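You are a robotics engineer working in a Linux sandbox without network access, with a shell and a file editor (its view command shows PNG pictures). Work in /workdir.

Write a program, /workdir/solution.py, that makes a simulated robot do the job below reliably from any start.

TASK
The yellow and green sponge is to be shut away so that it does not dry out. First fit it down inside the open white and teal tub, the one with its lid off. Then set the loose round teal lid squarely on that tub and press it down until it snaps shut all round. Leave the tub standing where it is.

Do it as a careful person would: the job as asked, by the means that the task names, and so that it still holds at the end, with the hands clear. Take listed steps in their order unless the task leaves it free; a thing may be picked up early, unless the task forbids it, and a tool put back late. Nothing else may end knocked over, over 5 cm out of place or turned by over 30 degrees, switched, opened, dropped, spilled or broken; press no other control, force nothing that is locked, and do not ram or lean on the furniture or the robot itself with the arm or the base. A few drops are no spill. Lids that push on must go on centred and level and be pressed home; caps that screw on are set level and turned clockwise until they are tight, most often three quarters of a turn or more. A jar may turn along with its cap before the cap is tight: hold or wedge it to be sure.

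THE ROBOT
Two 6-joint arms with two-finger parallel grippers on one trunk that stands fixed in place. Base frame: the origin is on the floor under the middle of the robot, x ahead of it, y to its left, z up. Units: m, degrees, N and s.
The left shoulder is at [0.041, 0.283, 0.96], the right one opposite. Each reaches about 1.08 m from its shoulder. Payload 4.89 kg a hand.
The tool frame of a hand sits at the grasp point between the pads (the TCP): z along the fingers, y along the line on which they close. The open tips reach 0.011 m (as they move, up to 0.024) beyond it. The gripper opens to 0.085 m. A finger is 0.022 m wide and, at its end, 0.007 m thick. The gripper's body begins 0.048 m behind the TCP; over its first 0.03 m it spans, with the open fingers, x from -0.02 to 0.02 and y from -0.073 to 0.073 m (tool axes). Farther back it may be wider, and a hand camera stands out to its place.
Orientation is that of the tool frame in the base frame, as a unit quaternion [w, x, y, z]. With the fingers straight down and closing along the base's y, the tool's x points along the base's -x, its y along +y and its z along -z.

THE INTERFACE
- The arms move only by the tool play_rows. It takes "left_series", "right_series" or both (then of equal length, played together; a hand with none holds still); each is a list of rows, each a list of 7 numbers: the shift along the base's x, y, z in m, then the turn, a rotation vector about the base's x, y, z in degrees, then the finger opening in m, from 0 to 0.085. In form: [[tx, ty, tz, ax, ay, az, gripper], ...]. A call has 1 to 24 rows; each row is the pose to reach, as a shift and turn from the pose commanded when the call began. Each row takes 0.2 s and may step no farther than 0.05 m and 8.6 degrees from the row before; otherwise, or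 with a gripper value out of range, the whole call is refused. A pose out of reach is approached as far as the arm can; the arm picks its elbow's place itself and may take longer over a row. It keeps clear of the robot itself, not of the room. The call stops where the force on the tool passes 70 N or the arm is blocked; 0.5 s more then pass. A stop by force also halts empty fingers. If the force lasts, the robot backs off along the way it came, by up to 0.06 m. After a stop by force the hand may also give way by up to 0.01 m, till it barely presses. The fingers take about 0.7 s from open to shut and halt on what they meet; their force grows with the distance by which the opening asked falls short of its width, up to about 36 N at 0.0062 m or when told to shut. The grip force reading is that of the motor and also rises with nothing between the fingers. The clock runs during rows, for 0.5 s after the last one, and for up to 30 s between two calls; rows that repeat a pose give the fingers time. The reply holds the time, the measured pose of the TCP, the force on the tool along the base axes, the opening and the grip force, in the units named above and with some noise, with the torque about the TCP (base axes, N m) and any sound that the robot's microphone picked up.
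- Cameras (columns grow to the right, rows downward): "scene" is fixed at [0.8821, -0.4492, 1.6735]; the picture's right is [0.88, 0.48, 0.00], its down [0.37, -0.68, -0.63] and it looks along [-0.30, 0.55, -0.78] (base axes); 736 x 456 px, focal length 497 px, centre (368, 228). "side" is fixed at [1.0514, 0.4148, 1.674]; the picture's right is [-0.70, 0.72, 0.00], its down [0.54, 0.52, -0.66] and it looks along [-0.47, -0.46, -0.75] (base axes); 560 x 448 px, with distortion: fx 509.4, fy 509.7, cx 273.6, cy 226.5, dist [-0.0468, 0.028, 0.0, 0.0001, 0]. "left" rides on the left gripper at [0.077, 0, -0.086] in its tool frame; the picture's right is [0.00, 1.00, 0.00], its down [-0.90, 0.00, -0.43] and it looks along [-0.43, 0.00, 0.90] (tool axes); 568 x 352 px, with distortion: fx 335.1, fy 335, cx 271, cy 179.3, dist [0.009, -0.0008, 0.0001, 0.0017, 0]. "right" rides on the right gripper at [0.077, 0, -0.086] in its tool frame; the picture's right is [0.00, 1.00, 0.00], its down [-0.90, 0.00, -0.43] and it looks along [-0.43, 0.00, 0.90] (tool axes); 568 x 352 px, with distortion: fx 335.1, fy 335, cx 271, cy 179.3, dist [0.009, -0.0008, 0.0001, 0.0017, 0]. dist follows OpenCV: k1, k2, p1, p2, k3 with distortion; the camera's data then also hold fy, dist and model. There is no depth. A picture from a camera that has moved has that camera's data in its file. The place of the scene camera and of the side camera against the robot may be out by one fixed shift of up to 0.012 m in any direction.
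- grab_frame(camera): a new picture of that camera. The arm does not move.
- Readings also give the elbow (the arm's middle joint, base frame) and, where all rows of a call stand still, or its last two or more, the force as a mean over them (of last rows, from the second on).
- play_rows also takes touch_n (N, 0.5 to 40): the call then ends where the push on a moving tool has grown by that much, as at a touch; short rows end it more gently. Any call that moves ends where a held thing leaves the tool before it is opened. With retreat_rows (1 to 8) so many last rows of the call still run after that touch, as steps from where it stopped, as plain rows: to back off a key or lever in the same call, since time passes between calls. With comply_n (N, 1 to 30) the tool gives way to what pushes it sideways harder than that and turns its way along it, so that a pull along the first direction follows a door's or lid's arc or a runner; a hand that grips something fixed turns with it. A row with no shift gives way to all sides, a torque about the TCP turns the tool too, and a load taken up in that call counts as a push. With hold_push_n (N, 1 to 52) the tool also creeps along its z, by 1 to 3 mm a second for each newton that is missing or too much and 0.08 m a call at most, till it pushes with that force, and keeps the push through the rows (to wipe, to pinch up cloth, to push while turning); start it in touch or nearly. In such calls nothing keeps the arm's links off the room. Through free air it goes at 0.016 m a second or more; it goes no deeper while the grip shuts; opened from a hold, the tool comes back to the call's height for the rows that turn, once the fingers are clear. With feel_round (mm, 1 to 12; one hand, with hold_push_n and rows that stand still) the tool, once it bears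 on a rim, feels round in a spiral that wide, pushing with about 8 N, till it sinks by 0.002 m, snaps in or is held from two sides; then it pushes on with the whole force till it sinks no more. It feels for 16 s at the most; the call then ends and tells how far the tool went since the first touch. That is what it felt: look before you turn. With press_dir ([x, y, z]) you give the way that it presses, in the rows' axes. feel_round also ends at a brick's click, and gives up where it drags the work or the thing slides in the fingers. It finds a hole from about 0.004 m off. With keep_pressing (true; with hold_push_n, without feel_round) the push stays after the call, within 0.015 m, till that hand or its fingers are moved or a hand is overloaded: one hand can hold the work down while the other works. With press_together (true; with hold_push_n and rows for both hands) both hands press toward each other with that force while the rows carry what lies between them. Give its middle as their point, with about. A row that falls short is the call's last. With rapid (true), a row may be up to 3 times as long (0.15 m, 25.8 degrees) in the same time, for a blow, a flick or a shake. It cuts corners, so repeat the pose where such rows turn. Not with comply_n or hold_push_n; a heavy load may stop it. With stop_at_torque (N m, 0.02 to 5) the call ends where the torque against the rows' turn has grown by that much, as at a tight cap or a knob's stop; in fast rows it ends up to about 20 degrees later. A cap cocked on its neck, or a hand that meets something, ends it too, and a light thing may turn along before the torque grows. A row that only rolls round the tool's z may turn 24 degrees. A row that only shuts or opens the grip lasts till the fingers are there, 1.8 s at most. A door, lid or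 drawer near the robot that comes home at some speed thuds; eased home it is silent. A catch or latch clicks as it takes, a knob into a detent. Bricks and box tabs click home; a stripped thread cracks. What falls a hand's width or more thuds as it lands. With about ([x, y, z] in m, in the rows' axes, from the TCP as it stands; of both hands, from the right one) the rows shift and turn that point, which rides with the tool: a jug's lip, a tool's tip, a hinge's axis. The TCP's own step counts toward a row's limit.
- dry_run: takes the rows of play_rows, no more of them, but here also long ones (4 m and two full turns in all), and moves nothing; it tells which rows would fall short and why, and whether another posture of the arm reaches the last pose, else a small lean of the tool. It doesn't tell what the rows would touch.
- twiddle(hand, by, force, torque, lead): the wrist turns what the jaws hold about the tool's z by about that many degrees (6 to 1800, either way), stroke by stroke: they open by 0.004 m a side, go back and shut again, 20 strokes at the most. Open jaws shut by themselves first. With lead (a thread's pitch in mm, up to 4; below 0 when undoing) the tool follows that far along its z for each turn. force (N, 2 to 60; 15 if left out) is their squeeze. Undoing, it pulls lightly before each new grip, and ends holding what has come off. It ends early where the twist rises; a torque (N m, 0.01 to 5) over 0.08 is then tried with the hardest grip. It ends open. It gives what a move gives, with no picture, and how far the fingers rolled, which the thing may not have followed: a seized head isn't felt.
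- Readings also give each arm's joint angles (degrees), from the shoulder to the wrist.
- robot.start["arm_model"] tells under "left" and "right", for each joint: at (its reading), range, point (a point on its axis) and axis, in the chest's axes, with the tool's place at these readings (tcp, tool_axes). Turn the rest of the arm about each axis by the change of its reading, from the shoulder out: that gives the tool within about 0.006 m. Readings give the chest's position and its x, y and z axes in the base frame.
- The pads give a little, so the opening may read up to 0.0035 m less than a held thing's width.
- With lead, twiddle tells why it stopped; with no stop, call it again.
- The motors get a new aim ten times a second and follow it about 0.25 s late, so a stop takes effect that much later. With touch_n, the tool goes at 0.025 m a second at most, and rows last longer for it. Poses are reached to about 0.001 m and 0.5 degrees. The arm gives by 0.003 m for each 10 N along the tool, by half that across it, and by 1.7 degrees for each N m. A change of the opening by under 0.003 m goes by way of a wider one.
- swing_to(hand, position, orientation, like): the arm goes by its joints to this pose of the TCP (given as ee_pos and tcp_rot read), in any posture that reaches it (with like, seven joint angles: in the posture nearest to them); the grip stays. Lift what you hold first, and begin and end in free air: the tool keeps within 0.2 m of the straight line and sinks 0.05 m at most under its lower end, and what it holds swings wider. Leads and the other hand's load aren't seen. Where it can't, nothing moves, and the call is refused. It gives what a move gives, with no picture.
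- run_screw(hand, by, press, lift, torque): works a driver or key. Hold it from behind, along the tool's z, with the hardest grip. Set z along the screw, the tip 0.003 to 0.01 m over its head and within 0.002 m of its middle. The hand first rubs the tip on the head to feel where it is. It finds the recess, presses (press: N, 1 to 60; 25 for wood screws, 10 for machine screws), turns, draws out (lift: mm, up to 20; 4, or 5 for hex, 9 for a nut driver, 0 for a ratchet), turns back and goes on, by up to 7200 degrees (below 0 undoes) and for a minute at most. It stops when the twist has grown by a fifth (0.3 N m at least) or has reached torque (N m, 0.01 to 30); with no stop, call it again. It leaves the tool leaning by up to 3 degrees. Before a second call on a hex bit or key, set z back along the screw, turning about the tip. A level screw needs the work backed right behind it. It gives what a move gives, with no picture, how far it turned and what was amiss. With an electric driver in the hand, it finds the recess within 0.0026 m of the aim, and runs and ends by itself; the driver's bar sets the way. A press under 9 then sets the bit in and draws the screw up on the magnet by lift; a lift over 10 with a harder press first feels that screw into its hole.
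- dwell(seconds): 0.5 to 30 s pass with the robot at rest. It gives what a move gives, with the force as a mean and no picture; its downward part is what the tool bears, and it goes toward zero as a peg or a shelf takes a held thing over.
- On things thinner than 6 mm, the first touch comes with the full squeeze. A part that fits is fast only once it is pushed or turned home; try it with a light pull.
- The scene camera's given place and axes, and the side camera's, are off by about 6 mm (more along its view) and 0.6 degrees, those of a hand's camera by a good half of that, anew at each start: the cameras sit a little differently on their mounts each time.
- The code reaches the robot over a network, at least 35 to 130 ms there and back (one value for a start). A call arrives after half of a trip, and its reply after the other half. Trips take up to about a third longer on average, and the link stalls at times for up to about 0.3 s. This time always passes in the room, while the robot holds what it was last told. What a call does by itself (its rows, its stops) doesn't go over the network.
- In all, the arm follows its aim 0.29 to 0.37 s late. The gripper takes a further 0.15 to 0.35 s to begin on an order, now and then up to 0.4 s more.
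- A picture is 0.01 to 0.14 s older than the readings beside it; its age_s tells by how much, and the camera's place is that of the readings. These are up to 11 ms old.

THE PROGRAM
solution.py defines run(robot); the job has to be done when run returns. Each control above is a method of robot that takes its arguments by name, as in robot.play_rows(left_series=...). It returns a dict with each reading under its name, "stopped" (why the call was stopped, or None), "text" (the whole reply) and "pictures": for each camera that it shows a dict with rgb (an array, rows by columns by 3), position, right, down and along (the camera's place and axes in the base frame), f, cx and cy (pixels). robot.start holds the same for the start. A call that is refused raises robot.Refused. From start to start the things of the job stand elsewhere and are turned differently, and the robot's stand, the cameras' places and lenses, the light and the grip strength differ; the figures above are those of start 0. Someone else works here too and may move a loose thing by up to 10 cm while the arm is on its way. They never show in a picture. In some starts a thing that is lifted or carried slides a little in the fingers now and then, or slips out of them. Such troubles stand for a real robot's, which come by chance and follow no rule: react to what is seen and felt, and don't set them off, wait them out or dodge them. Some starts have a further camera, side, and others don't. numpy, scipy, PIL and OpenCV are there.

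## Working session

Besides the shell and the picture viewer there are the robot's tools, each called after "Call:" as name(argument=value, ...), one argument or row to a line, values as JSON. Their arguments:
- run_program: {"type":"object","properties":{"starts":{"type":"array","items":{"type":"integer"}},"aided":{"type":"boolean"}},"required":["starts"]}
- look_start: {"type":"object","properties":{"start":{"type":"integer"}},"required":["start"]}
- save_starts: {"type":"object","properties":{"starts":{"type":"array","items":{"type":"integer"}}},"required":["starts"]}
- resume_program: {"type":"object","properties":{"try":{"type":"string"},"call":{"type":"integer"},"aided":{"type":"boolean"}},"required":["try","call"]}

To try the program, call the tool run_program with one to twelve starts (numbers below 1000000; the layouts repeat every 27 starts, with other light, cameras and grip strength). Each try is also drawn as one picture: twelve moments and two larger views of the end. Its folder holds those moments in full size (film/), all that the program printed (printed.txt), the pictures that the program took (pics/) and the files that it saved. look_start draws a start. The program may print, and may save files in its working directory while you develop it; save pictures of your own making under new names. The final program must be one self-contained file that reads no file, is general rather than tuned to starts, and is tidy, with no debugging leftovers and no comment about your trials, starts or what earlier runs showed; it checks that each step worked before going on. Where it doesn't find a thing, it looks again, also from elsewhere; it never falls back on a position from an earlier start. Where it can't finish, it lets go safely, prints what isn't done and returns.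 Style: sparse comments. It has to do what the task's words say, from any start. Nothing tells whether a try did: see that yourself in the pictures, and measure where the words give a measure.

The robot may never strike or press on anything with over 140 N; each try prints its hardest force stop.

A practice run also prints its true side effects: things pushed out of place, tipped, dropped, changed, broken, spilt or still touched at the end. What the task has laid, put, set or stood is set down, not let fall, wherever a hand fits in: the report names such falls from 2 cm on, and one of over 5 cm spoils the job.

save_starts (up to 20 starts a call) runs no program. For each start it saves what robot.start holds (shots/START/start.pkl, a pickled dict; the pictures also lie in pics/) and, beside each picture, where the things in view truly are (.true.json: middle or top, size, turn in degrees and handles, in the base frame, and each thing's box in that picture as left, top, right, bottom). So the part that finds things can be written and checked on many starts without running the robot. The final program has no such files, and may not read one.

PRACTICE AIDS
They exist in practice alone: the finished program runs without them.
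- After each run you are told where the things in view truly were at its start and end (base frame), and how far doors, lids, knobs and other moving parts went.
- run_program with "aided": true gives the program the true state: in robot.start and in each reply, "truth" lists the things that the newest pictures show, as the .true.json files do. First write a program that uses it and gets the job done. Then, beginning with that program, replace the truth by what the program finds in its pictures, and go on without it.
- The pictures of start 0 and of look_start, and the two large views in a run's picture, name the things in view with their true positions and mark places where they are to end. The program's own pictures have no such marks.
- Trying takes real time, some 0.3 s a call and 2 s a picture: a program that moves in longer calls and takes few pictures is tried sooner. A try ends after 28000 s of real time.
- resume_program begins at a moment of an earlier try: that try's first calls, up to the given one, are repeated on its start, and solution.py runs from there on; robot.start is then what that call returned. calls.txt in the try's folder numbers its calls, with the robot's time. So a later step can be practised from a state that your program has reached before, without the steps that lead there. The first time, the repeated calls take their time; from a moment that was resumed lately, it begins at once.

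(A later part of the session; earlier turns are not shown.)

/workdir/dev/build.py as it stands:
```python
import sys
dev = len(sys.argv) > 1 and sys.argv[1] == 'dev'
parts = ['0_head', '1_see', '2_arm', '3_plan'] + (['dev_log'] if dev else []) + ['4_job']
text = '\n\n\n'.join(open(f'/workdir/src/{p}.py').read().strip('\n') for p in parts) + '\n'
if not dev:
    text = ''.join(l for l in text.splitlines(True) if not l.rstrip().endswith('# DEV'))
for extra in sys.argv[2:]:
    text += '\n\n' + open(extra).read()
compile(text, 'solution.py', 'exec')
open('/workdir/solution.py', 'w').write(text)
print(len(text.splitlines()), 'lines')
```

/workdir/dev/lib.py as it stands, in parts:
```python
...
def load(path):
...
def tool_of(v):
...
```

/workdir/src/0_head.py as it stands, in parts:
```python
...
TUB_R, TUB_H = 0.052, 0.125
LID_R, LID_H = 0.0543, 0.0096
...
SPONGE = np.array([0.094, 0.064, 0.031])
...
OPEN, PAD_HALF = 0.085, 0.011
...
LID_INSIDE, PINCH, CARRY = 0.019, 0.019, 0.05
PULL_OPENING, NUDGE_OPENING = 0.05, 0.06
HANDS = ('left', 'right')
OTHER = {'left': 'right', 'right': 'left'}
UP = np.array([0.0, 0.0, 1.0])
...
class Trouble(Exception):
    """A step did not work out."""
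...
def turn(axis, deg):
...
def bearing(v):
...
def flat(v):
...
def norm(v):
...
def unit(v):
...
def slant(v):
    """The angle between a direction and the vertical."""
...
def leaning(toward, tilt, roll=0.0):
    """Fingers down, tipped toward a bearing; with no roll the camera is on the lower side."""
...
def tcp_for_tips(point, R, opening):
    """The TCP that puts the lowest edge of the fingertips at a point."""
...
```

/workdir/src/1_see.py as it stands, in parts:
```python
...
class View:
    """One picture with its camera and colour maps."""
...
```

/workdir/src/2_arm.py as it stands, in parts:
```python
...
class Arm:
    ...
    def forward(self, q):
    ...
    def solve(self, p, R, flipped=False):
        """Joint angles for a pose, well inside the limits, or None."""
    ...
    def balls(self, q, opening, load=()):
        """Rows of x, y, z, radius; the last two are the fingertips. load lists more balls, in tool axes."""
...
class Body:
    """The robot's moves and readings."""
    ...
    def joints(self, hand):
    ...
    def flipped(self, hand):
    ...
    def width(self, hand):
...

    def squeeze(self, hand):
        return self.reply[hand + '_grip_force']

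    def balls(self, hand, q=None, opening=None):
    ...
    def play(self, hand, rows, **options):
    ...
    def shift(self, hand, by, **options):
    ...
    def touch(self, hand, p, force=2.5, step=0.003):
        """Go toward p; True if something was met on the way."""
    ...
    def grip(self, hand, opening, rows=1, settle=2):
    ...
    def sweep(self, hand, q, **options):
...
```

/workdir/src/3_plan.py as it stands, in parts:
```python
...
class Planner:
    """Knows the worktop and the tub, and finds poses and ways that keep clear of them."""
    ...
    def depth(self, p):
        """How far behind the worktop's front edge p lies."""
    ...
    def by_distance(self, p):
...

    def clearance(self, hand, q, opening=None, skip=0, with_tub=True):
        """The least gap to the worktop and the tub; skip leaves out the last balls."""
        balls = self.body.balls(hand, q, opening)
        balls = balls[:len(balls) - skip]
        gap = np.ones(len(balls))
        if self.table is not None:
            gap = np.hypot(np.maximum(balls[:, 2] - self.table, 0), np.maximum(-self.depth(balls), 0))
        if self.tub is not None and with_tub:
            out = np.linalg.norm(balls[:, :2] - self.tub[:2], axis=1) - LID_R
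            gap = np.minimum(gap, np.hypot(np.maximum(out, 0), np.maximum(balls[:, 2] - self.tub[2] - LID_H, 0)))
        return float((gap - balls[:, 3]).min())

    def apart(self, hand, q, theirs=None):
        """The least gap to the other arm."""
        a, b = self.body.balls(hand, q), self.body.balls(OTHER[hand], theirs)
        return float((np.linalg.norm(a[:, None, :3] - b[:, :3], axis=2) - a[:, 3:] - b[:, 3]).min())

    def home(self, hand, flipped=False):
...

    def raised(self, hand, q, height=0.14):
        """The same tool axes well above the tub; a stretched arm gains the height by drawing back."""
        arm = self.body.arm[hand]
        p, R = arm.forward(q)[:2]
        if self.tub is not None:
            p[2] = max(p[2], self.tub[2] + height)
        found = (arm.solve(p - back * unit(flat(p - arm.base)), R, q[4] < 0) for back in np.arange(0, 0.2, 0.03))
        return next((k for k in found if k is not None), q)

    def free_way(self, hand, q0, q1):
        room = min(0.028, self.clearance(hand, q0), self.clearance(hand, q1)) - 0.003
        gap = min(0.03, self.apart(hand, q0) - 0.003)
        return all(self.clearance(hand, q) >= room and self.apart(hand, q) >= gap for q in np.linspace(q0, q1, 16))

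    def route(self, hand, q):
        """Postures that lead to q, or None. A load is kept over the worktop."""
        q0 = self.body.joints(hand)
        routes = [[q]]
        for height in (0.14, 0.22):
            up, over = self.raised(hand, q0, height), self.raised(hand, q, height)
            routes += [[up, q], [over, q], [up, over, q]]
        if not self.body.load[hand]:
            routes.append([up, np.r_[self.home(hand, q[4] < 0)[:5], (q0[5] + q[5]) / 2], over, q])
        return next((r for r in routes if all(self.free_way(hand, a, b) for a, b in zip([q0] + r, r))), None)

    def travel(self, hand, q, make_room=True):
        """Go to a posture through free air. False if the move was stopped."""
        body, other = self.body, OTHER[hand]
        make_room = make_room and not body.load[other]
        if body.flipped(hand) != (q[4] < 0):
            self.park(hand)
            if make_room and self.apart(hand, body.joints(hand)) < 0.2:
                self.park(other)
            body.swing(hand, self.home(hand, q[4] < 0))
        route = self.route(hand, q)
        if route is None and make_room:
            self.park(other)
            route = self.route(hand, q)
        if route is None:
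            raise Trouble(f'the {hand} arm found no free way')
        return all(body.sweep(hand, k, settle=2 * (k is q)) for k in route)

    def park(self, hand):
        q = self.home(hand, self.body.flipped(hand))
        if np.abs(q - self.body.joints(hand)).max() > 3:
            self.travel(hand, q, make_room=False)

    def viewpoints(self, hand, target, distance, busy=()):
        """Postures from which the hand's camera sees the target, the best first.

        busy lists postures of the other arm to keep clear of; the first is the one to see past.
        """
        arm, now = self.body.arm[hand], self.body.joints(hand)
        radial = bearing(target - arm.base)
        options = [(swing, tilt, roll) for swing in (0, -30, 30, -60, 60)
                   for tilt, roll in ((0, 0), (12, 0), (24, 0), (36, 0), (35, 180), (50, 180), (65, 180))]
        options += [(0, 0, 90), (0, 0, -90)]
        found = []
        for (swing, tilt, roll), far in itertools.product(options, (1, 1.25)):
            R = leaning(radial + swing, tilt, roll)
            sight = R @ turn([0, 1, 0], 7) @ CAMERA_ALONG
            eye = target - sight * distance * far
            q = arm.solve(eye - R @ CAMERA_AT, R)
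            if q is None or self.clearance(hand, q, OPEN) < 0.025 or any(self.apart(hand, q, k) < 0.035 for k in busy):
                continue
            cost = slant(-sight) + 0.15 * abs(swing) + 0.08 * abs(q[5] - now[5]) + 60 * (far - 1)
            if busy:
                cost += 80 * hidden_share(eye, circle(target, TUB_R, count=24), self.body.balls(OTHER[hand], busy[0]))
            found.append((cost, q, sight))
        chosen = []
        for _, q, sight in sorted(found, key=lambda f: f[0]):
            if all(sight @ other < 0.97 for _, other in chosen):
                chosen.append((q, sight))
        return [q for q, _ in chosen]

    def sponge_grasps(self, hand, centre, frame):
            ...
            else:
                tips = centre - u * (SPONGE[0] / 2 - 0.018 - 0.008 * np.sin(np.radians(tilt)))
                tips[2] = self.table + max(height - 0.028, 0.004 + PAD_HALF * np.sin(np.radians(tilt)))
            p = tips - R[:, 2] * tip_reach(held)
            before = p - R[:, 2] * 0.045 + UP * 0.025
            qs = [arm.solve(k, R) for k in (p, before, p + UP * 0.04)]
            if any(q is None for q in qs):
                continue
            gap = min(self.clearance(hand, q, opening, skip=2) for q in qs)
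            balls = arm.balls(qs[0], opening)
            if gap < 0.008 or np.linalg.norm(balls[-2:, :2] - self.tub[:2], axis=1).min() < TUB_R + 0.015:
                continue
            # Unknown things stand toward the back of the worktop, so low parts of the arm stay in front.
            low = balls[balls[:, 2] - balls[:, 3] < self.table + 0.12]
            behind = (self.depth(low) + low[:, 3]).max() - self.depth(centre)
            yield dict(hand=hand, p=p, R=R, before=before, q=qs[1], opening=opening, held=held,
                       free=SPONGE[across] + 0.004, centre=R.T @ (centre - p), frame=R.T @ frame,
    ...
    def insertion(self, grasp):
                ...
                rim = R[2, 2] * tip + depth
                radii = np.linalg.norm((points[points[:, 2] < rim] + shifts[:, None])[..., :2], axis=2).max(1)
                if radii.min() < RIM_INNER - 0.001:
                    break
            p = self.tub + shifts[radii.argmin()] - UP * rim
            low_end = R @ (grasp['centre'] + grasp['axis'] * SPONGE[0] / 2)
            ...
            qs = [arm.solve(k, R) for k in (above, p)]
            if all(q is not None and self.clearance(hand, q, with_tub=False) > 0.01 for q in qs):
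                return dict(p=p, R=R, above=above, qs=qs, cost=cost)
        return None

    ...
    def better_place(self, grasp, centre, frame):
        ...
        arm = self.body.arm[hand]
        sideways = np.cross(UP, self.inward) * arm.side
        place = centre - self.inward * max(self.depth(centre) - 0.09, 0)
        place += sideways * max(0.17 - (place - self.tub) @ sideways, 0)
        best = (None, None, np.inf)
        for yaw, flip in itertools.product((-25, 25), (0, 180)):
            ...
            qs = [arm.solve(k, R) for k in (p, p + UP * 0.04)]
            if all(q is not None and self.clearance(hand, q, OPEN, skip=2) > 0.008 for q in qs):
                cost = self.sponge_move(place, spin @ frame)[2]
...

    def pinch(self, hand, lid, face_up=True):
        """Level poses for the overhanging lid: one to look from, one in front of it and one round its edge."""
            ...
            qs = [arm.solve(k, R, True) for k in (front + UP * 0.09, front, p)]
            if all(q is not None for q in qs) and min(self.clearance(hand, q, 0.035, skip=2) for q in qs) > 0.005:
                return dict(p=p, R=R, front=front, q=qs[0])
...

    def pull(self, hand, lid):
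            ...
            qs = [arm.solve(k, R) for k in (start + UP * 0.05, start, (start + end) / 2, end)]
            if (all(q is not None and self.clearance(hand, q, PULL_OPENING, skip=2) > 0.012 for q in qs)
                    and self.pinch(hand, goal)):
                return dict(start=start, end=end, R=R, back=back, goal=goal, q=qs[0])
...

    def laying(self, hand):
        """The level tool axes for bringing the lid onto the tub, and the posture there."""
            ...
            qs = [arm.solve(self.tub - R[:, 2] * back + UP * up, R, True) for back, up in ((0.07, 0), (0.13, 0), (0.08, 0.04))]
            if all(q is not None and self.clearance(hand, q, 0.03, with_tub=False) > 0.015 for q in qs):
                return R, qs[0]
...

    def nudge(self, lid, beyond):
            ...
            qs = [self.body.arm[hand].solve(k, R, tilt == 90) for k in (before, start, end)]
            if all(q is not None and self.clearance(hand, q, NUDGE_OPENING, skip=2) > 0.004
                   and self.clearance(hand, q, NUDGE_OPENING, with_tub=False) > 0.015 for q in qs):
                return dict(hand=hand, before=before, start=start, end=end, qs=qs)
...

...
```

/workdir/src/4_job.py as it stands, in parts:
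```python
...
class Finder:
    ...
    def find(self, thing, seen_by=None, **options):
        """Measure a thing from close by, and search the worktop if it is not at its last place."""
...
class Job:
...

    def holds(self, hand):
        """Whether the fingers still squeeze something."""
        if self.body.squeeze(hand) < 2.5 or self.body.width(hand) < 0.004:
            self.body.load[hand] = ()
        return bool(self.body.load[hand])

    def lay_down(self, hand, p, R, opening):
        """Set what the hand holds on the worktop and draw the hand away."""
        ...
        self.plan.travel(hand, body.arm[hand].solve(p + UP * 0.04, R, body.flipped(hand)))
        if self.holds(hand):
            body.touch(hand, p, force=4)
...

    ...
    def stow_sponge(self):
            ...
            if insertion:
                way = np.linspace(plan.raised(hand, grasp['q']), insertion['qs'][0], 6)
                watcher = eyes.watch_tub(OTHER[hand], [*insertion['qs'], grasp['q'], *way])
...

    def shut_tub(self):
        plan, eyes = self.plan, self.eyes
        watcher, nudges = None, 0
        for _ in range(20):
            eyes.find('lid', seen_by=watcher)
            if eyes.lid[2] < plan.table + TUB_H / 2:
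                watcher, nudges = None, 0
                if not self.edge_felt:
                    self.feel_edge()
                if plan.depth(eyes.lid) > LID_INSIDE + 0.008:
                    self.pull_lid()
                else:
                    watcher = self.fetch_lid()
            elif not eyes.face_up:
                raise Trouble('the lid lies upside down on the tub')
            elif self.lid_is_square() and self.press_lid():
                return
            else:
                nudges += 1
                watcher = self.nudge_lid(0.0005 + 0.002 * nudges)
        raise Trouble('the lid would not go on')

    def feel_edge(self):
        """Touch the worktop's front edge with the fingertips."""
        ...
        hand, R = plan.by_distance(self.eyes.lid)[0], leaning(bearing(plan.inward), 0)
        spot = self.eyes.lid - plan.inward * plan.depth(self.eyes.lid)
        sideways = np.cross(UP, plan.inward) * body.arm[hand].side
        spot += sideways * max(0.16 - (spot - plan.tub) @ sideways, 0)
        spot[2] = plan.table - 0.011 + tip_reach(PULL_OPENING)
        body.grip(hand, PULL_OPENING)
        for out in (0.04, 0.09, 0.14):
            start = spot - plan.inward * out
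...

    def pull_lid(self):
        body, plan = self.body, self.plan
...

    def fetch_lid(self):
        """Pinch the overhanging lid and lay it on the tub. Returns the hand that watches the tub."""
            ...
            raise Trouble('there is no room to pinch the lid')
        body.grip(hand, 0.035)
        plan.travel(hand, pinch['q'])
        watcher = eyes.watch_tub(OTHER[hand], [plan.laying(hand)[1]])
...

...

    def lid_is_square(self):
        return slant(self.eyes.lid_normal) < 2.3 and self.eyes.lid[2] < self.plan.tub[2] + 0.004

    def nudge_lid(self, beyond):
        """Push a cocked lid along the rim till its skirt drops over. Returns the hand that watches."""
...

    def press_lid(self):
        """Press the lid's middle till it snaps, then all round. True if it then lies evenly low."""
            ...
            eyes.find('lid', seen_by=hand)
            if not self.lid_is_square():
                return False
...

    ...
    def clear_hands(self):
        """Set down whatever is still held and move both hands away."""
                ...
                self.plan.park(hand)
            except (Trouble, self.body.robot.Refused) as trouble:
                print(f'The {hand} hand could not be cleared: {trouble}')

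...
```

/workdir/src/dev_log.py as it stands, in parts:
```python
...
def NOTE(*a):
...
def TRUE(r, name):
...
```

View /workdir/runs/019_start9/film.png

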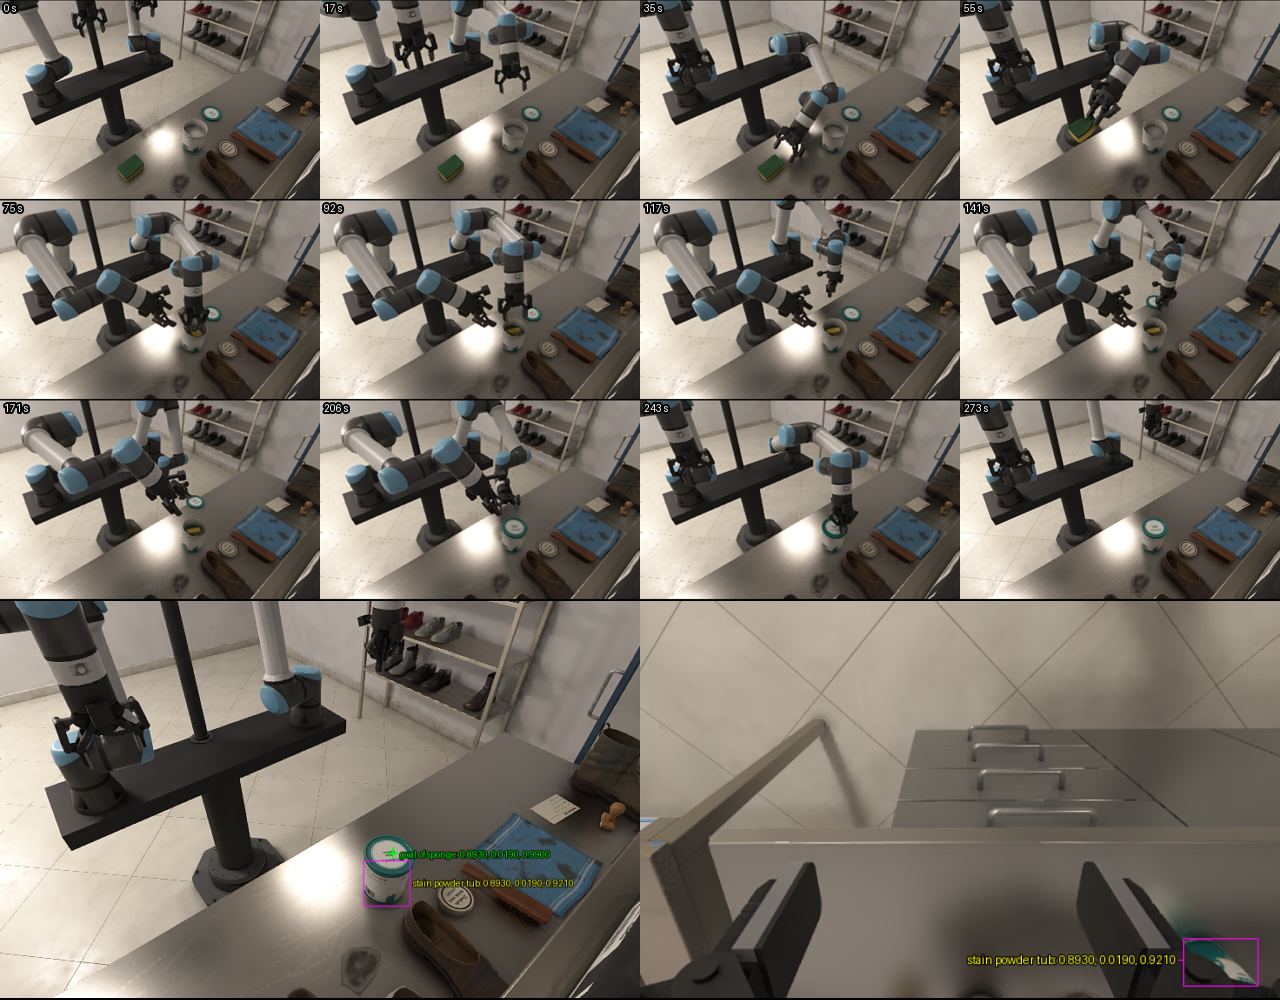

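```bash
cd /workdir && f(){ awk "/#$2 /,/#$3 /" runs/019_start$1/log.txt | sed -e "s/, /,/g; s/ er tub/tub/; $4" | cut -c1-190; }; echo 10; f 10 71 88 's/sponge\[[^]]*\]//'; echo 20; f 20 11 24 's/ lid\[[^]]*\]//;s/F \[[^]]*\]//' | grep -v "^  #.* w "; echo 24;  f 24 9 20 's/ lid\[[^]]*\]//;s/F \[[^]]*\]//'; echo 9; f 9 29 36 's/ lid\[[^]]*\]//'
```

```text
10
  #71 161.3 l 6  [0.8713,-0.0532,0.9872] F [-0.4,0.2,0.2] w 0.04 0.0  tub[0.94,-0.095,0.921] lid[0.922,-0.084,0.986]8 INHAND [-1 -1 59]
  #72 163.6 l 8  [0.8448,-0.0394,0.9851] F [0.3,0.4,-0.2] w 0.04 0.1  tub[0.94,-0.095,0.921] lid[0.922,-0.084,0.986]8
  #73 look right
  lid [ 0.9214 -0.0839  0.9873] [-4.6982  1.758 ] 0.9722222222222222 1.0
nudge left [-0.0182  0.0111  0.    ] [-0.9366  0.3505  0.    ] [ 18.1902  45.0649  71.897   26.9638 -76.8802  -0.0057]
  #74 165.5 l 3  [0.8448,-0.0394,0.9851] F [-1.6,-0.2,0.3] w 0.06 0.1  tub[0.94,-0.095,0.921] lid[0.922,-0.084,0.986]8
  #75 169.8 l 18  [0.8433,-0.0337,0.9851] F [-0.3,0.2,-0.5] w 0.06 0.0  tub[0.94,-0.095,0.921] lid[0.922,-0.084,0.986]8
  #76 171.6 l 6  [0.8595,-0.0469,0.9816] F [-0.7,-0.6,0.1] w 0.06 0.1  tub[0.94,-0.095,0.921] lid[0.922,-0.084,0.986]8
  #77 176.9 l 23 {'touch_n': 5} [0.8861,-0.0624,0.9858] F [-0.3,1.1,0.2] w 0.0604 0.8  tub[0.941,-0.095,0.921] lid[0.941,-0.096,0.984]
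  #78 179.0 l 7  [0.8616,-0.0476,0.9878] F [0.1,-0.7,0.8] w 0.0596 0.1  tub[0.941,-0.095,0.921] lid[0.941,-0.096,0.983]
  #79 180.7 l 5  [0.8422,-0.0351,0.9853] F [0.1,0.2,0.0] w 0.0596 0.0  tub[0.941,-0.095,0.921] lid[0.941,-0.096,0.983]
  #80 look right
  lid [ 0.9395 -0.0951  0.984 ] [-2.4884 -0.0201] 1.0 1.0
nudge left [-0.     -0.0001  0.    ] [-1.     -0.0081  0.    ] [  33.2421   58.2427   46.7274   14.972  -123.7145   -0.0061]
  #81 186.4 r 24  [0.5697,-0.3438,1.1927] F [-0.1,0.3,-1.0] w 0.0847 0.1  tub[0.941,-0.095,0.921] lid[0.941,-0.096,0.983]
  #82 188.8 r 9  [0.501,-0.3589,1.1902] F [-0.1,0.0,0.3] w 0.0847 0.1  tub[0.941,-0.095,0.921] lid[0.941,-0.096,0.983]
  #83 191.0 l 7  [0.8479,-0.0971,1.1237] F [0.1,1.2,0.0] w 0.0596 0.1  tub[0.941,-0.095,0.921] lid[0.941,-0.096,0.983]
  #84 193.2 l 8  [0.8457,-0.0952,0.9822] F [0.2,0.2,0.1] w 0.0596 0.1  tub[0.941,-0.095,0.921] lid[0.941,-0.096,0.983]
  #85 195.1 l 6  [0.8684,-0.096,0.9832] F [-0.8,0.6,-0.3] w 0.0596 0.1  tub[0.941,-0.095,0.921] lid[0.941,-0.096,0.983]
  #86 198.4 l 13 {'touch_n': 5} [0.8861,-0.095,0.985] F [-1.3,0.1,-0.3] w 0.0603 0.4  tub[0.95,-0.094,0.921] lid[0.95,-0.094,0.984]1
  #87 199.9 l 4  [0.8682,-0.0957,0.9884] F [0.0,0.2,-0.1] w 0.06 0.1  tub[0.949,-0.094,0.921] lid[0.95,-0.094,0.983]
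  #88 201.6 l 5  [0.8476,-0.0952,0.986] F [-0.2,0.1,-0.9] w 0.06 0.0  tub[0.949,-0.094,0.921] lid[0.95,-0.094,0.983]
20
  #11 look right
  sponge [ 0.9061 -0.2623  0.8731] 89.20858509355735 [0. 0. 1.] 0.9271815419197083
plan right 17.002249022934716 5.202249022934736 50.0 24.99999999999999 inf
  #14 look right
  sponge [ 0.9051 -0.2611  0.8731] 89.43477043584184 [0. 0. 1.] 0.9336535334587097
  #19 look right
  sponge [ 0.9048 -0.2635  0.8731] 89.84417758192289 [0. 0. 1.] 0.9360952377319336
plan right 17.21933527755372 5.419335277553739 50.0 24.99999999999999 inf
  #22 look right
  sponge [ 0.9049 -0.262   0.8731] 89.66891106137467 [0. 0. 1.] 0.9339712262153625
24
  #9 17.6 r 14  [0.7884,-0.1186,1.0296]  w 0.0853 0.0  sponge[0.8,-0.111,0.874]tub[0.79,0.054,0.921]
  #10 look right
  sponge [ 0.8004 -0.1104  0.8724] 46.890486214652014 [0. 0. 1.] 0.9315500855445862
plan right 12.013399177414783 4.213399177414785 59.99999999999999 14.999999999999996 inf
  #11 23.5 l 24  [0.7237,0.1028,1.1608]  w 0.0852 0.0  sponge[0.8,-0.111,0.874]tub[0.79,0.054,0.921]
  #12 26.6 l 12  [0.6471,0.127,1.1561]  w 0.0852 0.2  sponge[0.8,-0.111,0.874]tub[0.79,0.054,0.921]
  #13 32.1 r 24  [0.7972,-0.1609,0.9246]  w 0.0853 0.0  sponge[0.797,-0.109,0.874]tub[0.79,0.054,0.921]
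  #14 34.8 r 10  [0.7462,-0.1699,0.929]  w 0.0853 0.1  sponge[0.797,-0.109,0.874]tub[0.79,0.054,0.921]
  #15 look right
  sponge [ 0.7976 -0.1086  0.8724] 26.964033405021876 [0. 0. 1.] 0.9231193661689758
plan right 12.025109814706706 0.22510981470670946 49.999999999999986 25.000000000000004 inf
  #16 37.1 l 6  [0.6801,0.11,1.0976]  w 0.0852 0.0  sponge[0.797,-0.109,0.874]tub[0.79,0.054,0.921]
  #17 39.2 r 7  [0.7302,-0.1426,0.9391]  w 0.0853 0.1  sponge[0.797,-0.109,0.874]tub[0.79,0.054,0.921]
  #18 look right
  sponge [ 0.7976 -0.1093  0.8724] 26.78877189924816 [0. 0. 1.] 0.9452724456787109
  #19 41.0 r 5  [0.7374,-0.1384,0.9092]  w 0.0853 0.1  sponge[0.797,-0.109,0.874]tub[0.79,0.054,0.921]
  #20 43.5 r 9 {'touch_n': 5} [0.7623,-0.1276,0.883]  w 0.0853 0.1  sponge[0.797,-0.109,0.874]tub[0.79,0.054,0.921]
9
  #29 75.7 l 1 {'touch_n': 4} [0.8926,0.0187,0.9791] F [-0.3,0.0,-0.3] w 0.0327 6.3  sponge[0.9,0.016,0.929]tub[0.895,0.02,0.921] INHAND [14  1 49]
  #30 78.6 l 6  [0.8927,0.0189,0.979] F [0.4,1.3,-0.4] w 0.0664 0.1  sponge[0.888,0.024,0.909]tub[0.894,0.019,0.921] INHAND [35  2 61]
jam 0.068 0.0664
  #31 81.0 l 3  [0.8926,0.0188,0.979] F [-0.3,0.0,-1.1] w 0.0602 0.1  sponge[0.887,0.024,0.909]tub[0.894,0.019,0.921]
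  #32 82.7 l 5  [0.8918,0.0198,0.9843] F [-0.3,0.6,0.1] w 0.0602 0.0  sponge[0.887,0.024,0.909]tub[0.894,0.019,0.921]
  #33 84.6 l 6  [0.8918,0.0197,0.9843] F [-0.3,-0.2,-0.2] w 0.0674 0.0  sponge[0.887,0.024,0.909]tub[0.894,0.019,0.921]
  #34 86.4 l 5  [0.888,0.0219,0.9943] F [-0.5,-0.8,-0.4] w 0.0682 0.1  sponge[0.886,0.025,0.909]tub[0.892,0.019,0.921]
  #35 88.7 l 6  [0.888,0.0218,0.9944] F [0.4,0.4,-0.3] w 0.0774 0.1  sponge[0.886,0.025,0.909]tub[0.892,0.02,0.921]
  #36 90.4 l 5  [0.8829,0.0242,1.0037] F [0.4,0.9,-0.4] w 0.0774 0.1  sponge[0.886,0.025,0.909]tub[0.892,0.02,0.921]
```

```bash
cd /workdir && f(){ awk "/#$2 /,/#$3 /" runs/019_start$1/log.txt | sed -e "s/, /,/g; s/ er tub.*//; $4" | cut -c1-190; }; f 20 13 26 '' | grep "^  #.* w "; python3 - <<'E'
import re,glob
import numpy as np
rows=[]
for d in glob.glob('/workdir/runs/01[69]_start*'):
    last=None; tubz=None
    for l in open(d+'/log.txt'):
        m=re.search(r' lid(\[[^]]*\])(\d*)',l)
        if m and l.startswith('  #'): last=(np.array(eval(m.group(1))),int(m.group(2) or 0))
        if l.startswith('map'): tubz=float(l.split()[2])+0.125
        m=re.match(r'  lid \[([^]]*)\] \[([^]]*)\] (\S+) (\S+)',l)
        if m and last and last[0][2]>0.97 and float(m.group(3))>0.6:
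            c=np.array(m.group(1).split(),float); t=np.array(m.group(2).split(),float)
            rows.append((last[1],round(np.hypot(*t),1),round(1000*(c[2]-tubz),1)))
r=np.array(rows)
for lo,hi in((0,1),(2,6),(7,30)):
    k=r[(r[:,0]>=lo)&(r[:,0]<=hi)]
    print(lo,hi,len(k),'tilt',np.sort(k[:,1]),'z',np.percentile(k[:,2],[0,10,50,90,100]))
E
```

```text
  #13 31.4 r 20  [0.9053,-0.3383,0.9387] F [0.4,0.5,-0.4] w 0.0852 0.1  sponge[0.905,-0.262,0.874]
  #15 33.1 r 5  [0.9061,-0.3293,0.91] F [-1.0,-0.1,1.4] w 0.0852 0.0  sponge[0.905,-0.262,0.874]
  #16 34.3 r 9 {'touch_n': 5} [0.906,-0.325,0.9062] F [0.3,0.2,0.5] w 0.0852 0.0 ['stopped in row 3 (right hand): TOUCH'] sponge[0.905,-0.262,0.874]
  #17 36.0 r 5  [0.9048,-0.3369,0.9392] F [0.4,0.4,0.0] w 0.0852 0.1  sponge[0.905,-0.262,0.874]
  #18 39.2 r 12  [0.9052,-0.2634,1.0144] F [-0.4,0.2,-0.6] w 0.0852 0.1  sponge[0.905,-0.262,0.874]
  #20 41.0 l 4  [0.8912,0.0445,1.098] F [-0.6,-0.4,0.3] w 0.0854 0.1  sponge[0.905,-0.262,0.874]
  #21 44.1 r 12  [0.9044,-0.3376,0.9392] F [0.1,0.3,-0.1] w 0.0852 0.0  sponge[0.905,-0.262,0.874]
  #23 45.9 r 5  [0.9049,-0.3301,0.9096] F [0.0,-0.8,-0.9] w 0.0852 0.0  sponge[0.905,-0.262,0.874]
  #24 48.3 r 9 {'touch_n': 5} [0.9042,-0.3039,0.8845] F [0.8,0.1,0.6] w 0.0852 0.0  sponge[0.905,-0.262,0.874]
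  #25 51.6 r 5  [0.9045,-0.3044,0.886] F [-0.7,-2.0,2.6] w 0.0335 6.9  sponge[0.905,-0.257,0.874]
  #26 53.5 r 6  [0.905,-0.3042,0.9243] F [0.7,-0.4,-0.3] w 0.0331 6.8  sponge[0.905,-0.256,0.907]
0 1 41 tilt [0.2 0.2 0.3 0.3 0.3 0.4 0.4 0.4 0.4 0.5 0.5 0.5 0.5 0.6 0.6 0.6 0.7 0.7
 0.8 0.9 0.9 0.9 0.9 1.  1.  1.  1.1 1.1 1.2 1.3 1.5 1.5 1.6 1.6 1.6 1.7
 1.9 2.1 2.1 2.2 2.5] z [0.1 0.9 1.4 2.  2.4]
2 6 8 tilt [2.  2.1 3.  4.2 4.3 4.4 4.5 4.8] z [2.1  2.17 2.7  3.53 4.3 ]
7 30 23 tilt [3.8 4.  4.7 5.  5.2 5.3 5.5 5.6 5.7 5.7 5.8 5.8 5.8 5.9 5.9 6.1 6.1 6.1
 6.2 6.3 6.4 6.5 7. ] z [3.2  3.42 3.6  4.2  4.8 ]
```

```bash
cd /workdir && for d in runs/01[069]_start*; do [ -f $d/pics/000_side.png ] || echo -n "$d "; done; echo; ls runs/019_start24/pics | grep png | head -14 | tr '\n' ' '; cat > dev/t12.py <<'E'
exec(open('dev/lib.py').read())
class Rb: pass
rb=Rb(); rb.start=pickle.load(open('shots/24/start.pkl','rb'))
b=Body(rb); P=Planner(b); P.table=0.8569; P.edge_point=np.array([.665,0,0.858]); P.inward=np.array([1.,0,0]); P.tub=np.array([0.79,0.054,0.982])
fs=sorted(f for f in glob.glob('runs/019_start24/pics/*_right.png'))
print(fs[:5])
qs=[b.arm['right'].solve(*tool_of(View(load(f)))) for f in fs[2:4]]
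print(qs)
c=np.array([0.8,-0.111,0.874]); fr=turn(UP,46.9)
for t in np.linspace(0,1,21):
    q=qs[0]+(qs[1]-qs[0])*t; B=b.balls('right',q,OPEN)
    d=np.linalg.norm(np.maximum(np.abs((B[:,:3]-c)@fr)-SPONGE/2,0),axis=1)-B[:,3]
    if d.min()<0.03: print(round(t,2),b.arm['right'].forward(q)[0],d.min().round(3),len(B)-d.argmin(),P.clearance('right',q))
E
python3 dev/t12.py
```

```text
000_left.png 000_right.png 000_scene.png 000_side.png 004_scene.png 005_side.png 006_left.png 007_right.png 010_left.png 012_right.png 019_right.png 023_right.png 033_left.png 048_left.png ['runs/019_start24/pics/000_right.png', 'runs/019_start24/pics/007_right.png', 'runs/019_start24/pics/012_right.png', 'runs/019_start24/pics/019_right.png', 'runs/019_start24/pics/023_right.png']
[array([12.6529, 42.4429, 47.8432, 89.9205, 89.8972, -9.5419]), array([ -3.9843,  36.241 , 110.2072, 193.778 ,  47.7474, 148.1995])]
0.4 [ 0.8377 -0.1327  0.947 ] 0.028 1 0.05987519897076933
0.45 [ 0.838  -0.1358  0.9407] 0.02 1 0.05177846405352661
0.5 [ 0.837  -0.1391  0.9353] 0.013 1 0.04512262433864746
0.55 [ 0.8345 -0.1426  0.9308] 0.007 1 0.039981897804496916
0.6 [ 0.8305 -0.1461  0.9272] 0.004 1 0.036402550136234293
0.65 [ 0.8251 -0.1496  0.9245] 0.002 1 0.03440175156021143
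0.7 [ 0.8182 -0.1531  0.9227] 0.001 1 0.03396752382267522
0.75 [ 0.8098 -0.1566  0.9217] 0.002 1 0.035059735044016396
0.8 [ 0.8    -0.1598  0.9215] 0.005 1 0.03761205619555387
0.85 [ 0.7887 -0.1629  0.9221] 0.011 1 0.04153475458496471
0.9 [ 0.776  -0.1657  0.9234] 0.019 1 0.04671816860200585
0.95 [ 0.7618 -0.1683  0.9255] 0.028 1 0.05303668528649465
```

```bash
cd /workdir && for s in $(seq 0 39); do [ -f shots/$s/pics/000_side.png ] || echo -n "$s "; done; echo "(no side camera)"; python3 - <<'E'
p='/workdir/src/3_plan.py'
s=open(p).read()
a=s.index("    def clearance(self")
b=s.index("    def apart(self")
s=s[:a]+'''    def gaps(self, hand, q, opening=None, skip=0):
        """The least gaps to the worktop and to the tub; skip leaves out the last balls."""
        balls = self.body.balls(hand, q, opening)
        balls = balls[:len(balls) - skip]
        gaps = np.ones((2, len(balls)))
        if self.table is not None:
            gaps[0] = np.hypot(np.maximum(balls[:, 2] - self.table, 0), np.maximum(-self.depth(balls), 0))
        if self.tub is not None:
            out = np.linalg.norm(balls[:, :2] - self.tub[:2], axis=1) - LID_R
            gaps[1] = np.hypot(np.maximum(out, 0), np.maximum(balls[:, 2] - self.tub[2] - LID_H, 0))
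        return (gaps - balls[:, 3]).min(1)

    def fits(self, hand, qs, opening, worktop, tub=-1.0, skip=0):
        """Whether all these postures exist and keep the given gaps."""
        return all(q is not None and np.all(self.gaps(hand, q, opening, skip) > (worktop, tub)) for q in qs)

'''+s[b:]
a=s.index("    def free_way(self")
b=s.index("    def park(self")
s=s[:a]+'''    def free_way(self, hand, q0, q1):
        room = np.min([(0.045, 0.028), self.gaps(hand, q0), self.gaps(hand, q1)], axis=0) - 0.003
        gap = min(0.03, self.apart(hand, q0) - 0.003)
        return all(np.all(self.gaps(hand, q) >= room) and self.apart(hand, q) >= gap for q in np.linspace(q0, q1, 16))

    def route(self, hand, q):
        """Postures that lead to q, or None. Low poses are left and entered vertically, and a load stays over the worktop."""
        q0 = self.body.joints(hand)
        for height, lower in ((-0.02, -0.02), (0.14, -0.02), (-0.02, 0.14), (0.14, 0.14), (0.22, 0.22)):
            up, over = self.raised(hand, q0, height), self.raised(hand, q, lower)
            routes = [[up, over, q]]
            if height > 0.2 and not self.body.load[hand]:
                routes.append([up, np.r_[self.home(hand, q[4] < 0)[:5], (q0[5] + q[5]) / 2], over, q])
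            for route in routes:
                if all(self.free_way(hand, a, b) for a, b in zip([q0] + route, route)):
                    return [k for k in route[:-1] if min(norm(k - q0), norm(k - q)) > 1] + [q]
        return None

    def travel(self, hand, q, make_room=True):
        """Go to a posture through free air. The move ends early if the hand loses its load."""
        body, other = self.body, OTHER[hand]
        if q is None:
            raise Trouble(f'a pose is out of reach for the {hand} arm')
        make_room = make_room and not body.load[other]
        if body.flipped(hand) != (q[4] < 0):
            self.park(hand)
            if make_room and self.apart(hand, body.joints(hand)) < 0.2:
                self.park(other)
            body.swing(hand, self.home(hand, q[4] < 0))
        route = self.route(hand, q)
        if route is None and make_room:
            self.park(other)
            route = self.route(hand, q)
        if route is None:
            raise Trouble(f'the {hand} arm found no free way')
        loaded = body.load[hand]
        if not all(body.sweep(hand, k, settle=2 * (k is q)) for k in route) and (not loaded or body.holds(hand)):
            raise Trouble(f'the {hand} arm was stopped on its way')

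'''+s[b:]
s=s.replace("""        if self.tub is not None:
            p[2] = max(p[2], self.tub[2] + height)
""","""        if self.tub is None or p[2] > self.tub[2] + height:
            return q
        p[2] = self.tub[2] + height
""")
s=s.replace("def raised(self, hand, q, height=0.14):\n        \"\"\"The same tool axes well above the tub;","def raised(self, hand, q, height):\n        \"\"\"The same tool axes at a height above the tub's rim;")
rep={
"if q is None or self.clearance(hand, q, OPEN) < 0.025 or any(":"if not self.fits(hand, [q], OPEN, 0.025, 0.025) or any(",
"gap = min(self.clearance(hand, q, opening, skip=2) for q in qs)":"gap = min(self.gaps(hand, q, opening, skip=2).min() for q in qs)",
"if all(q is not None and self.clearance(hand, q, with_tub=False) > 0.01 for q in qs):":"if self.fits(hand, qs, grasp['free'], 0.01):",
"if all(q is not None and self.clearance(hand, q, OPEN, skip=2) > 0.008 for q in qs):":"if self.fits(hand, qs, OPEN, 0.008, 0.008, skip=2):",
"if all(q is not None for q in qs) and min(self.clearance(hand, q, 0.035, skip=2) for q in qs) > 0.005:":"if self.fits(hand, qs, 0.035, 0.005, 0.005, skip=2):",
"""            if (all(q is not None and self.clearance(hand, q, PULL_OPENING, skip=2) > 0.012 for q in qs)
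                    and self.pinch(hand, goal)):""":"            if self.fits(hand, qs, PULL_OPENING, 0.012, 0.012, skip=2) and any(self.pinch(h, goal) for h in HANDS):",
"if all(q is not None and self.clearance(hand, q, 0.03, with_tub=False) > 0.015 for q in qs):":"if self.fits(hand, qs, 0.03, 0.015):",
"""            if all(q is not None and self.clearance(hand, q, NUDGE_OPENING, skip=2) > 0.004
                   and self.clearance(hand, q, NUDGE_OPENING, with_tub=False) > 0.015 for q in qs):""":"            if self.fits(hand, qs, NUDGE_OPENING, 0.015, 0.004, skip=2):",
}
for k,v in rep.items():
    assert k in s,k
    s=s.replace(k,v)
s=s.replace('''    def laying(self, hand):''','''    def beside_tub(self, p, side, distance):
        """p moved along the worktop's edge, to the left for side 1, till it is that far to the side of the tub."""
        sideways = np.cross(UP, self.inward) * side
        return p + sideways * max(distance - (p - self.tub) @ sideways, 0)

    def drag(self, hand, lid):
        """Poses that slide the lid by its top to the side of the tub, or None."""
        arm = self.body.arm[hand]
        goal = self.beside_tub(lid, 1 if np.cross(self.inward, lid - self.tub)[2] > 0 else -1, 0.18)
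        goal = goal + self.inward * max(0.04 - self.depth(goal), 0)
        if norm(goal - lid) < 0.02:
            goal = lid - self.inward * (self.depth(lid) - 0.06)
        contact = lid + unit(flat(lid - self.tub)) * 0.015 + UP * LID_H / 2
        contact = contact + self.inward * max(0.015 - self.depth(contact), 0)
        for tilt, swing, roll in itertools.product(range(0, 46, 9), (0, -30, 30, -60, 60), (0, 180)):
            R = leaning(bearing(lid - arm.base) + swing, tilt, roll)
            start = tcp_for_tips(contact, R, 0)
            qs = [arm.solve(k, R) for k in (start + UP * 0.04, start, start + goal - lid)]
            if self.fits(hand, qs, 0, 0.012, 0.012, skip=2):
                return dict(start=start, goal=goal, q=qs[0])
        return None

    def laying(self, hand):''')
s=s.replace('''        sideways = np.cross(UP, self.inward) * arm.side
        place = centre - self.inward * max(self.depth(centre) - 0.09, 0)
        place += sideways * max(0.17 - (place - self.tub) @ sideways, 0)
''','''        place = self.beside_tub(centre - self.inward * max(self.depth(centre) - 0.09, 0), arm.side, 0.17)
''')
assert 'clearance' not in s
open(p,'w').write(s)

p='/workdir/src/2_arm.py'
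s=open(p).read()
s=s.replace('''    def squeeze(self, hand):
        return self.reply[hand + '_grip_force']
''','''    def holds(self, hand):
        """Whether the fingers still squeeze what they took."""
        if self.reply[hand + '_grip_force'] < 2.5 or self.width(hand) < 0.004:
            self.load[hand] = ()
        return bool(self.load[hand])
''')
open(p,'w').write(s)

p='/workdir/src/4_job.py'
s=open(p).read()
a=s.index("    def holds(self"); b=s.index("    def lay_down(")
s=s[:a]+s[b:]
s=s.replace("self.holds(","body.holds(").replace("if body.holds(hand):\n                    self.lay_down(hand, *self.taken_from)\n                self.plan.park","if self.body.holds(hand):\n                    self.lay_down(hand, *self.taken_from)\n                self.plan.park")
s=s.replace("plan.raised(hand, grasp['q'])","plan.raised(hand, grasp['q'], 0.14)")
s=s.replace('''        spot = self.eyes.lid - plan.inward * plan.depth(self.eyes.lid)
        sideways = np.cross(UP, plan.inward) * body.arm[hand].side
        spot += sideways * max(0.16 - (spot - plan.tub) @ sideways, 0)
''','''        lid, side = self.eyes.lid, body.arm[hand].side
        spot = plan.beside_tub(lid - plan.inward * plan.depth(lid), side, 0.16)
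        if norm(flat(spot - lid)) < LID_R + 0.035:
            spot += np.cross(UP, plan.inward) * side * 0.11
''')
a=s.index("    def pull_lid(self"); b=s.index("        body.grip(hand, PULL_OPENING)\n        plan.travel(hand, pull")
s=s[:a]+'''    def bring_lid(self):
        """One step toward the tub for a lid on the worktop: pinch it, draw it to the edge, or get it clear of the tub."""
        plan, eyes = self.plan, self.eyes
        if not self.edge_felt:
            self.feel_edge()
            return None
        overhangs = plan.depth(eyes.lid) < LID_INSIDE + 0.008
        first = (plan.pinch, self.fetch_lid) if overhangs else (plan.pull, self.pull_lid)
        for (planned, do), hand in itertools.product((first, (plan.drag, self.drag_lid)), plan.by_distance(eyes.lid)):
            poses = planned(hand, eyes.lid, eyes.face_up) if planned == plan.pinch else planned(hand, eyes.lid)
            if poses:
                return do(hand, poses)
        raise Trouble('the lid is out of reach')

    def drag_lid(self, hand, drag):
        body = self.body
        body.grip(hand, 0)
        self.plan.travel(hand, drag['q'])
        if body.touch(hand, drag['start'] - UP * 0.014, force=3, step=0.003):
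            body.shift(hand, drag['goal'] - self.eyes.lid, step=0.008, hold_push_n=3, press_dir=[0, 0, -1])
            self.eyes.lid = drag['goal']
        NOTE('drag', drag['goal'])  # DEV
        body.shift(hand, UP * 0.04, step=0.01)

    def pull_lid(self, hand, pull):
        body, plan = self.body, self.plan
'''+s[b:]
a=s.index("    def fetch_lid(self"); b=s.index("        body.grip(hand, 0.035)\n        plan.travel(hand, pinch")
s=s[:a]+'''    def fetch_lid(self, hand, pinch):
        """Pinch the overhanging lid and lay it on the tub. Returns the hand that watches the tub."""
        body, plan, eyes = self.body, self.plan, self.eyes
        lid, face_up = eyes.lid, eyes.face_up
'''+s[b:]
a=s.index("    def shut_tub(self"); b=s.index("    def feel_edge(self")
s=s[:a]+'''    def shut_tub(self):
        plan, eyes = self.plan, self.eyes
        watcher, nudges = None, 0
        for _ in range(24):
            eyes.find('lid', seen_by=watcher)
            # The pictures give the lid's tilt only roughly, so each nudge earns it more trust.
            tolerance = 2.2 + 0.8 * nudges
            if eyes.lid[2] < plan.table + TUB_H / 2:
                watcher, nudges = self.bring_lid(), 0
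            elif not eyes.face_up:
                raise Trouble('the lid lies upside down on the tub')
            elif self.lid_is_square(tolerance) and self.press_lid(tolerance):
                return
            elif nudges < 4:
                watcher = self.nudge_lid(0.004 if nudges else 0.0025)
                nudges += 1
            else:
                break
        raise Trouble('the lid would not go on')

'''+s[b:]
s=s.replace('''    def lid_is_square(self):
        return slant(self.eyes.lid_normal) < 2.3 and self.eyes.lid[2] < self.plan.tub[2] + 0.004
''','''    def lid_is_square(self, tolerance):
        return slant(self.eyes.lid_normal) < tolerance and self.eyes.lid[2] < self.plan.tub[2] + 0.001 * (tolerance + 0.3)
''')
s=s.replace("def press_lid(self):","def press_lid(self, tolerance):").replace("if not self.lid_is_square():","if not self.lid_is_square(tolerance):")
a=s.index("            except (Trouble, self.body.robot.Refused)")
s=s[:a]+'''            except Exception as trouble:
                print(f'The {hand} hand could not be cleared: {trouble}')


def run(robot):
    job = Job(robot)
    steps = [(job.eyes.map_worktop, 'the sponge is not in the tub and the lid is not on'),
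             (job.stow_sponge, 'the sponge is not in the tub and the lid is not on'),
             (job.shut_tub, 'the lid is not snapped shut')]
    for step, undone in steps:
        for last_try in (False, True):
            try:
                step()
                break
            except Exception as trouble:
                NOTE('trouble', repr(trouble), __import__('traceback').format_exc()[-400:] if not isinstance(trouble, Trouble) else '')  # DEV
                job.clear_hands()
                if last_try:
                    print(f'Not done: {undone} ({trouble}).')
                    return
    job.clear_hands()
    print('The sponge is in the tub and the lid has snapped shut.')
'''
open(p,'w').write(s)
E
cat > dev/fault.py <<'E'
FAULTS = FAULT_LIST
_init = Job.__init__
def init(self, robot):
    _init(self, robot)
    t = TRUE(robot.start, 'stain powder tub')
    import random
    self.fault = random.Random(str(robot.start['left_ee_pos']) + str(robot.start['right_ee_pos'])).choice(FAULTS)
    self.body.job = self
    print('fault', self.fault)
Job.__init__ = init
def drop(body, hand, wide):
    body.robot.play_rows(**{hand + '_series': [[0] * 6 + [wide]] * 3})
    body.play(hand, [[0] * 6 + [body.opening[hand]]] * 3)
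    body.job.fault = None
    NOTE('DROPPED', TRUE(body.reply, 'lid'))
_follow = Body.follow
def follow(self, hand, poses, settle=2, **options):
    job, poses = self.job, list(poses)
    f = job.fault
    if f and self.load[hand] and f.startswith('sponge' if len(self.load[hand]) == 2 else 'lid'):
        for i, (p, R) in enumerate(poses):
            c = p + R @ np.mean([b[:3] for b in self.load[hand]], axis=0)
            d, h = norm(flat(c - job.plan.tub)), c[2] - job.plan.table
            if {'low': h > 0.07, 'high': h > 0.16, 'near': d < 0.1, 'rim': d < 0.045, 'over': d < 0.026}[f.split('_')[1]]:
                _follow(self, hand, poses[:i + 1], settle=0, **options)
                drop(self, hand, 0.08 if f[0] == 's' else 0.025)
                return False
    return _follow(self, hand, poses, settle, **options)
Body.follow = follow
E
echo "FAULT_LIST = ['lid_low', 'lid_high', 'lid_near', 'lid_rim']" > dev/fl.py; python3 dev/build.py dev dev/fl.py dev/fault.py; sed -i 's/P.clearance/P.gaps/' dev/t12.py; python3 dev/t11.py | grep -c '!!'
```

```text
(no side camera)
1487 lines
0
```

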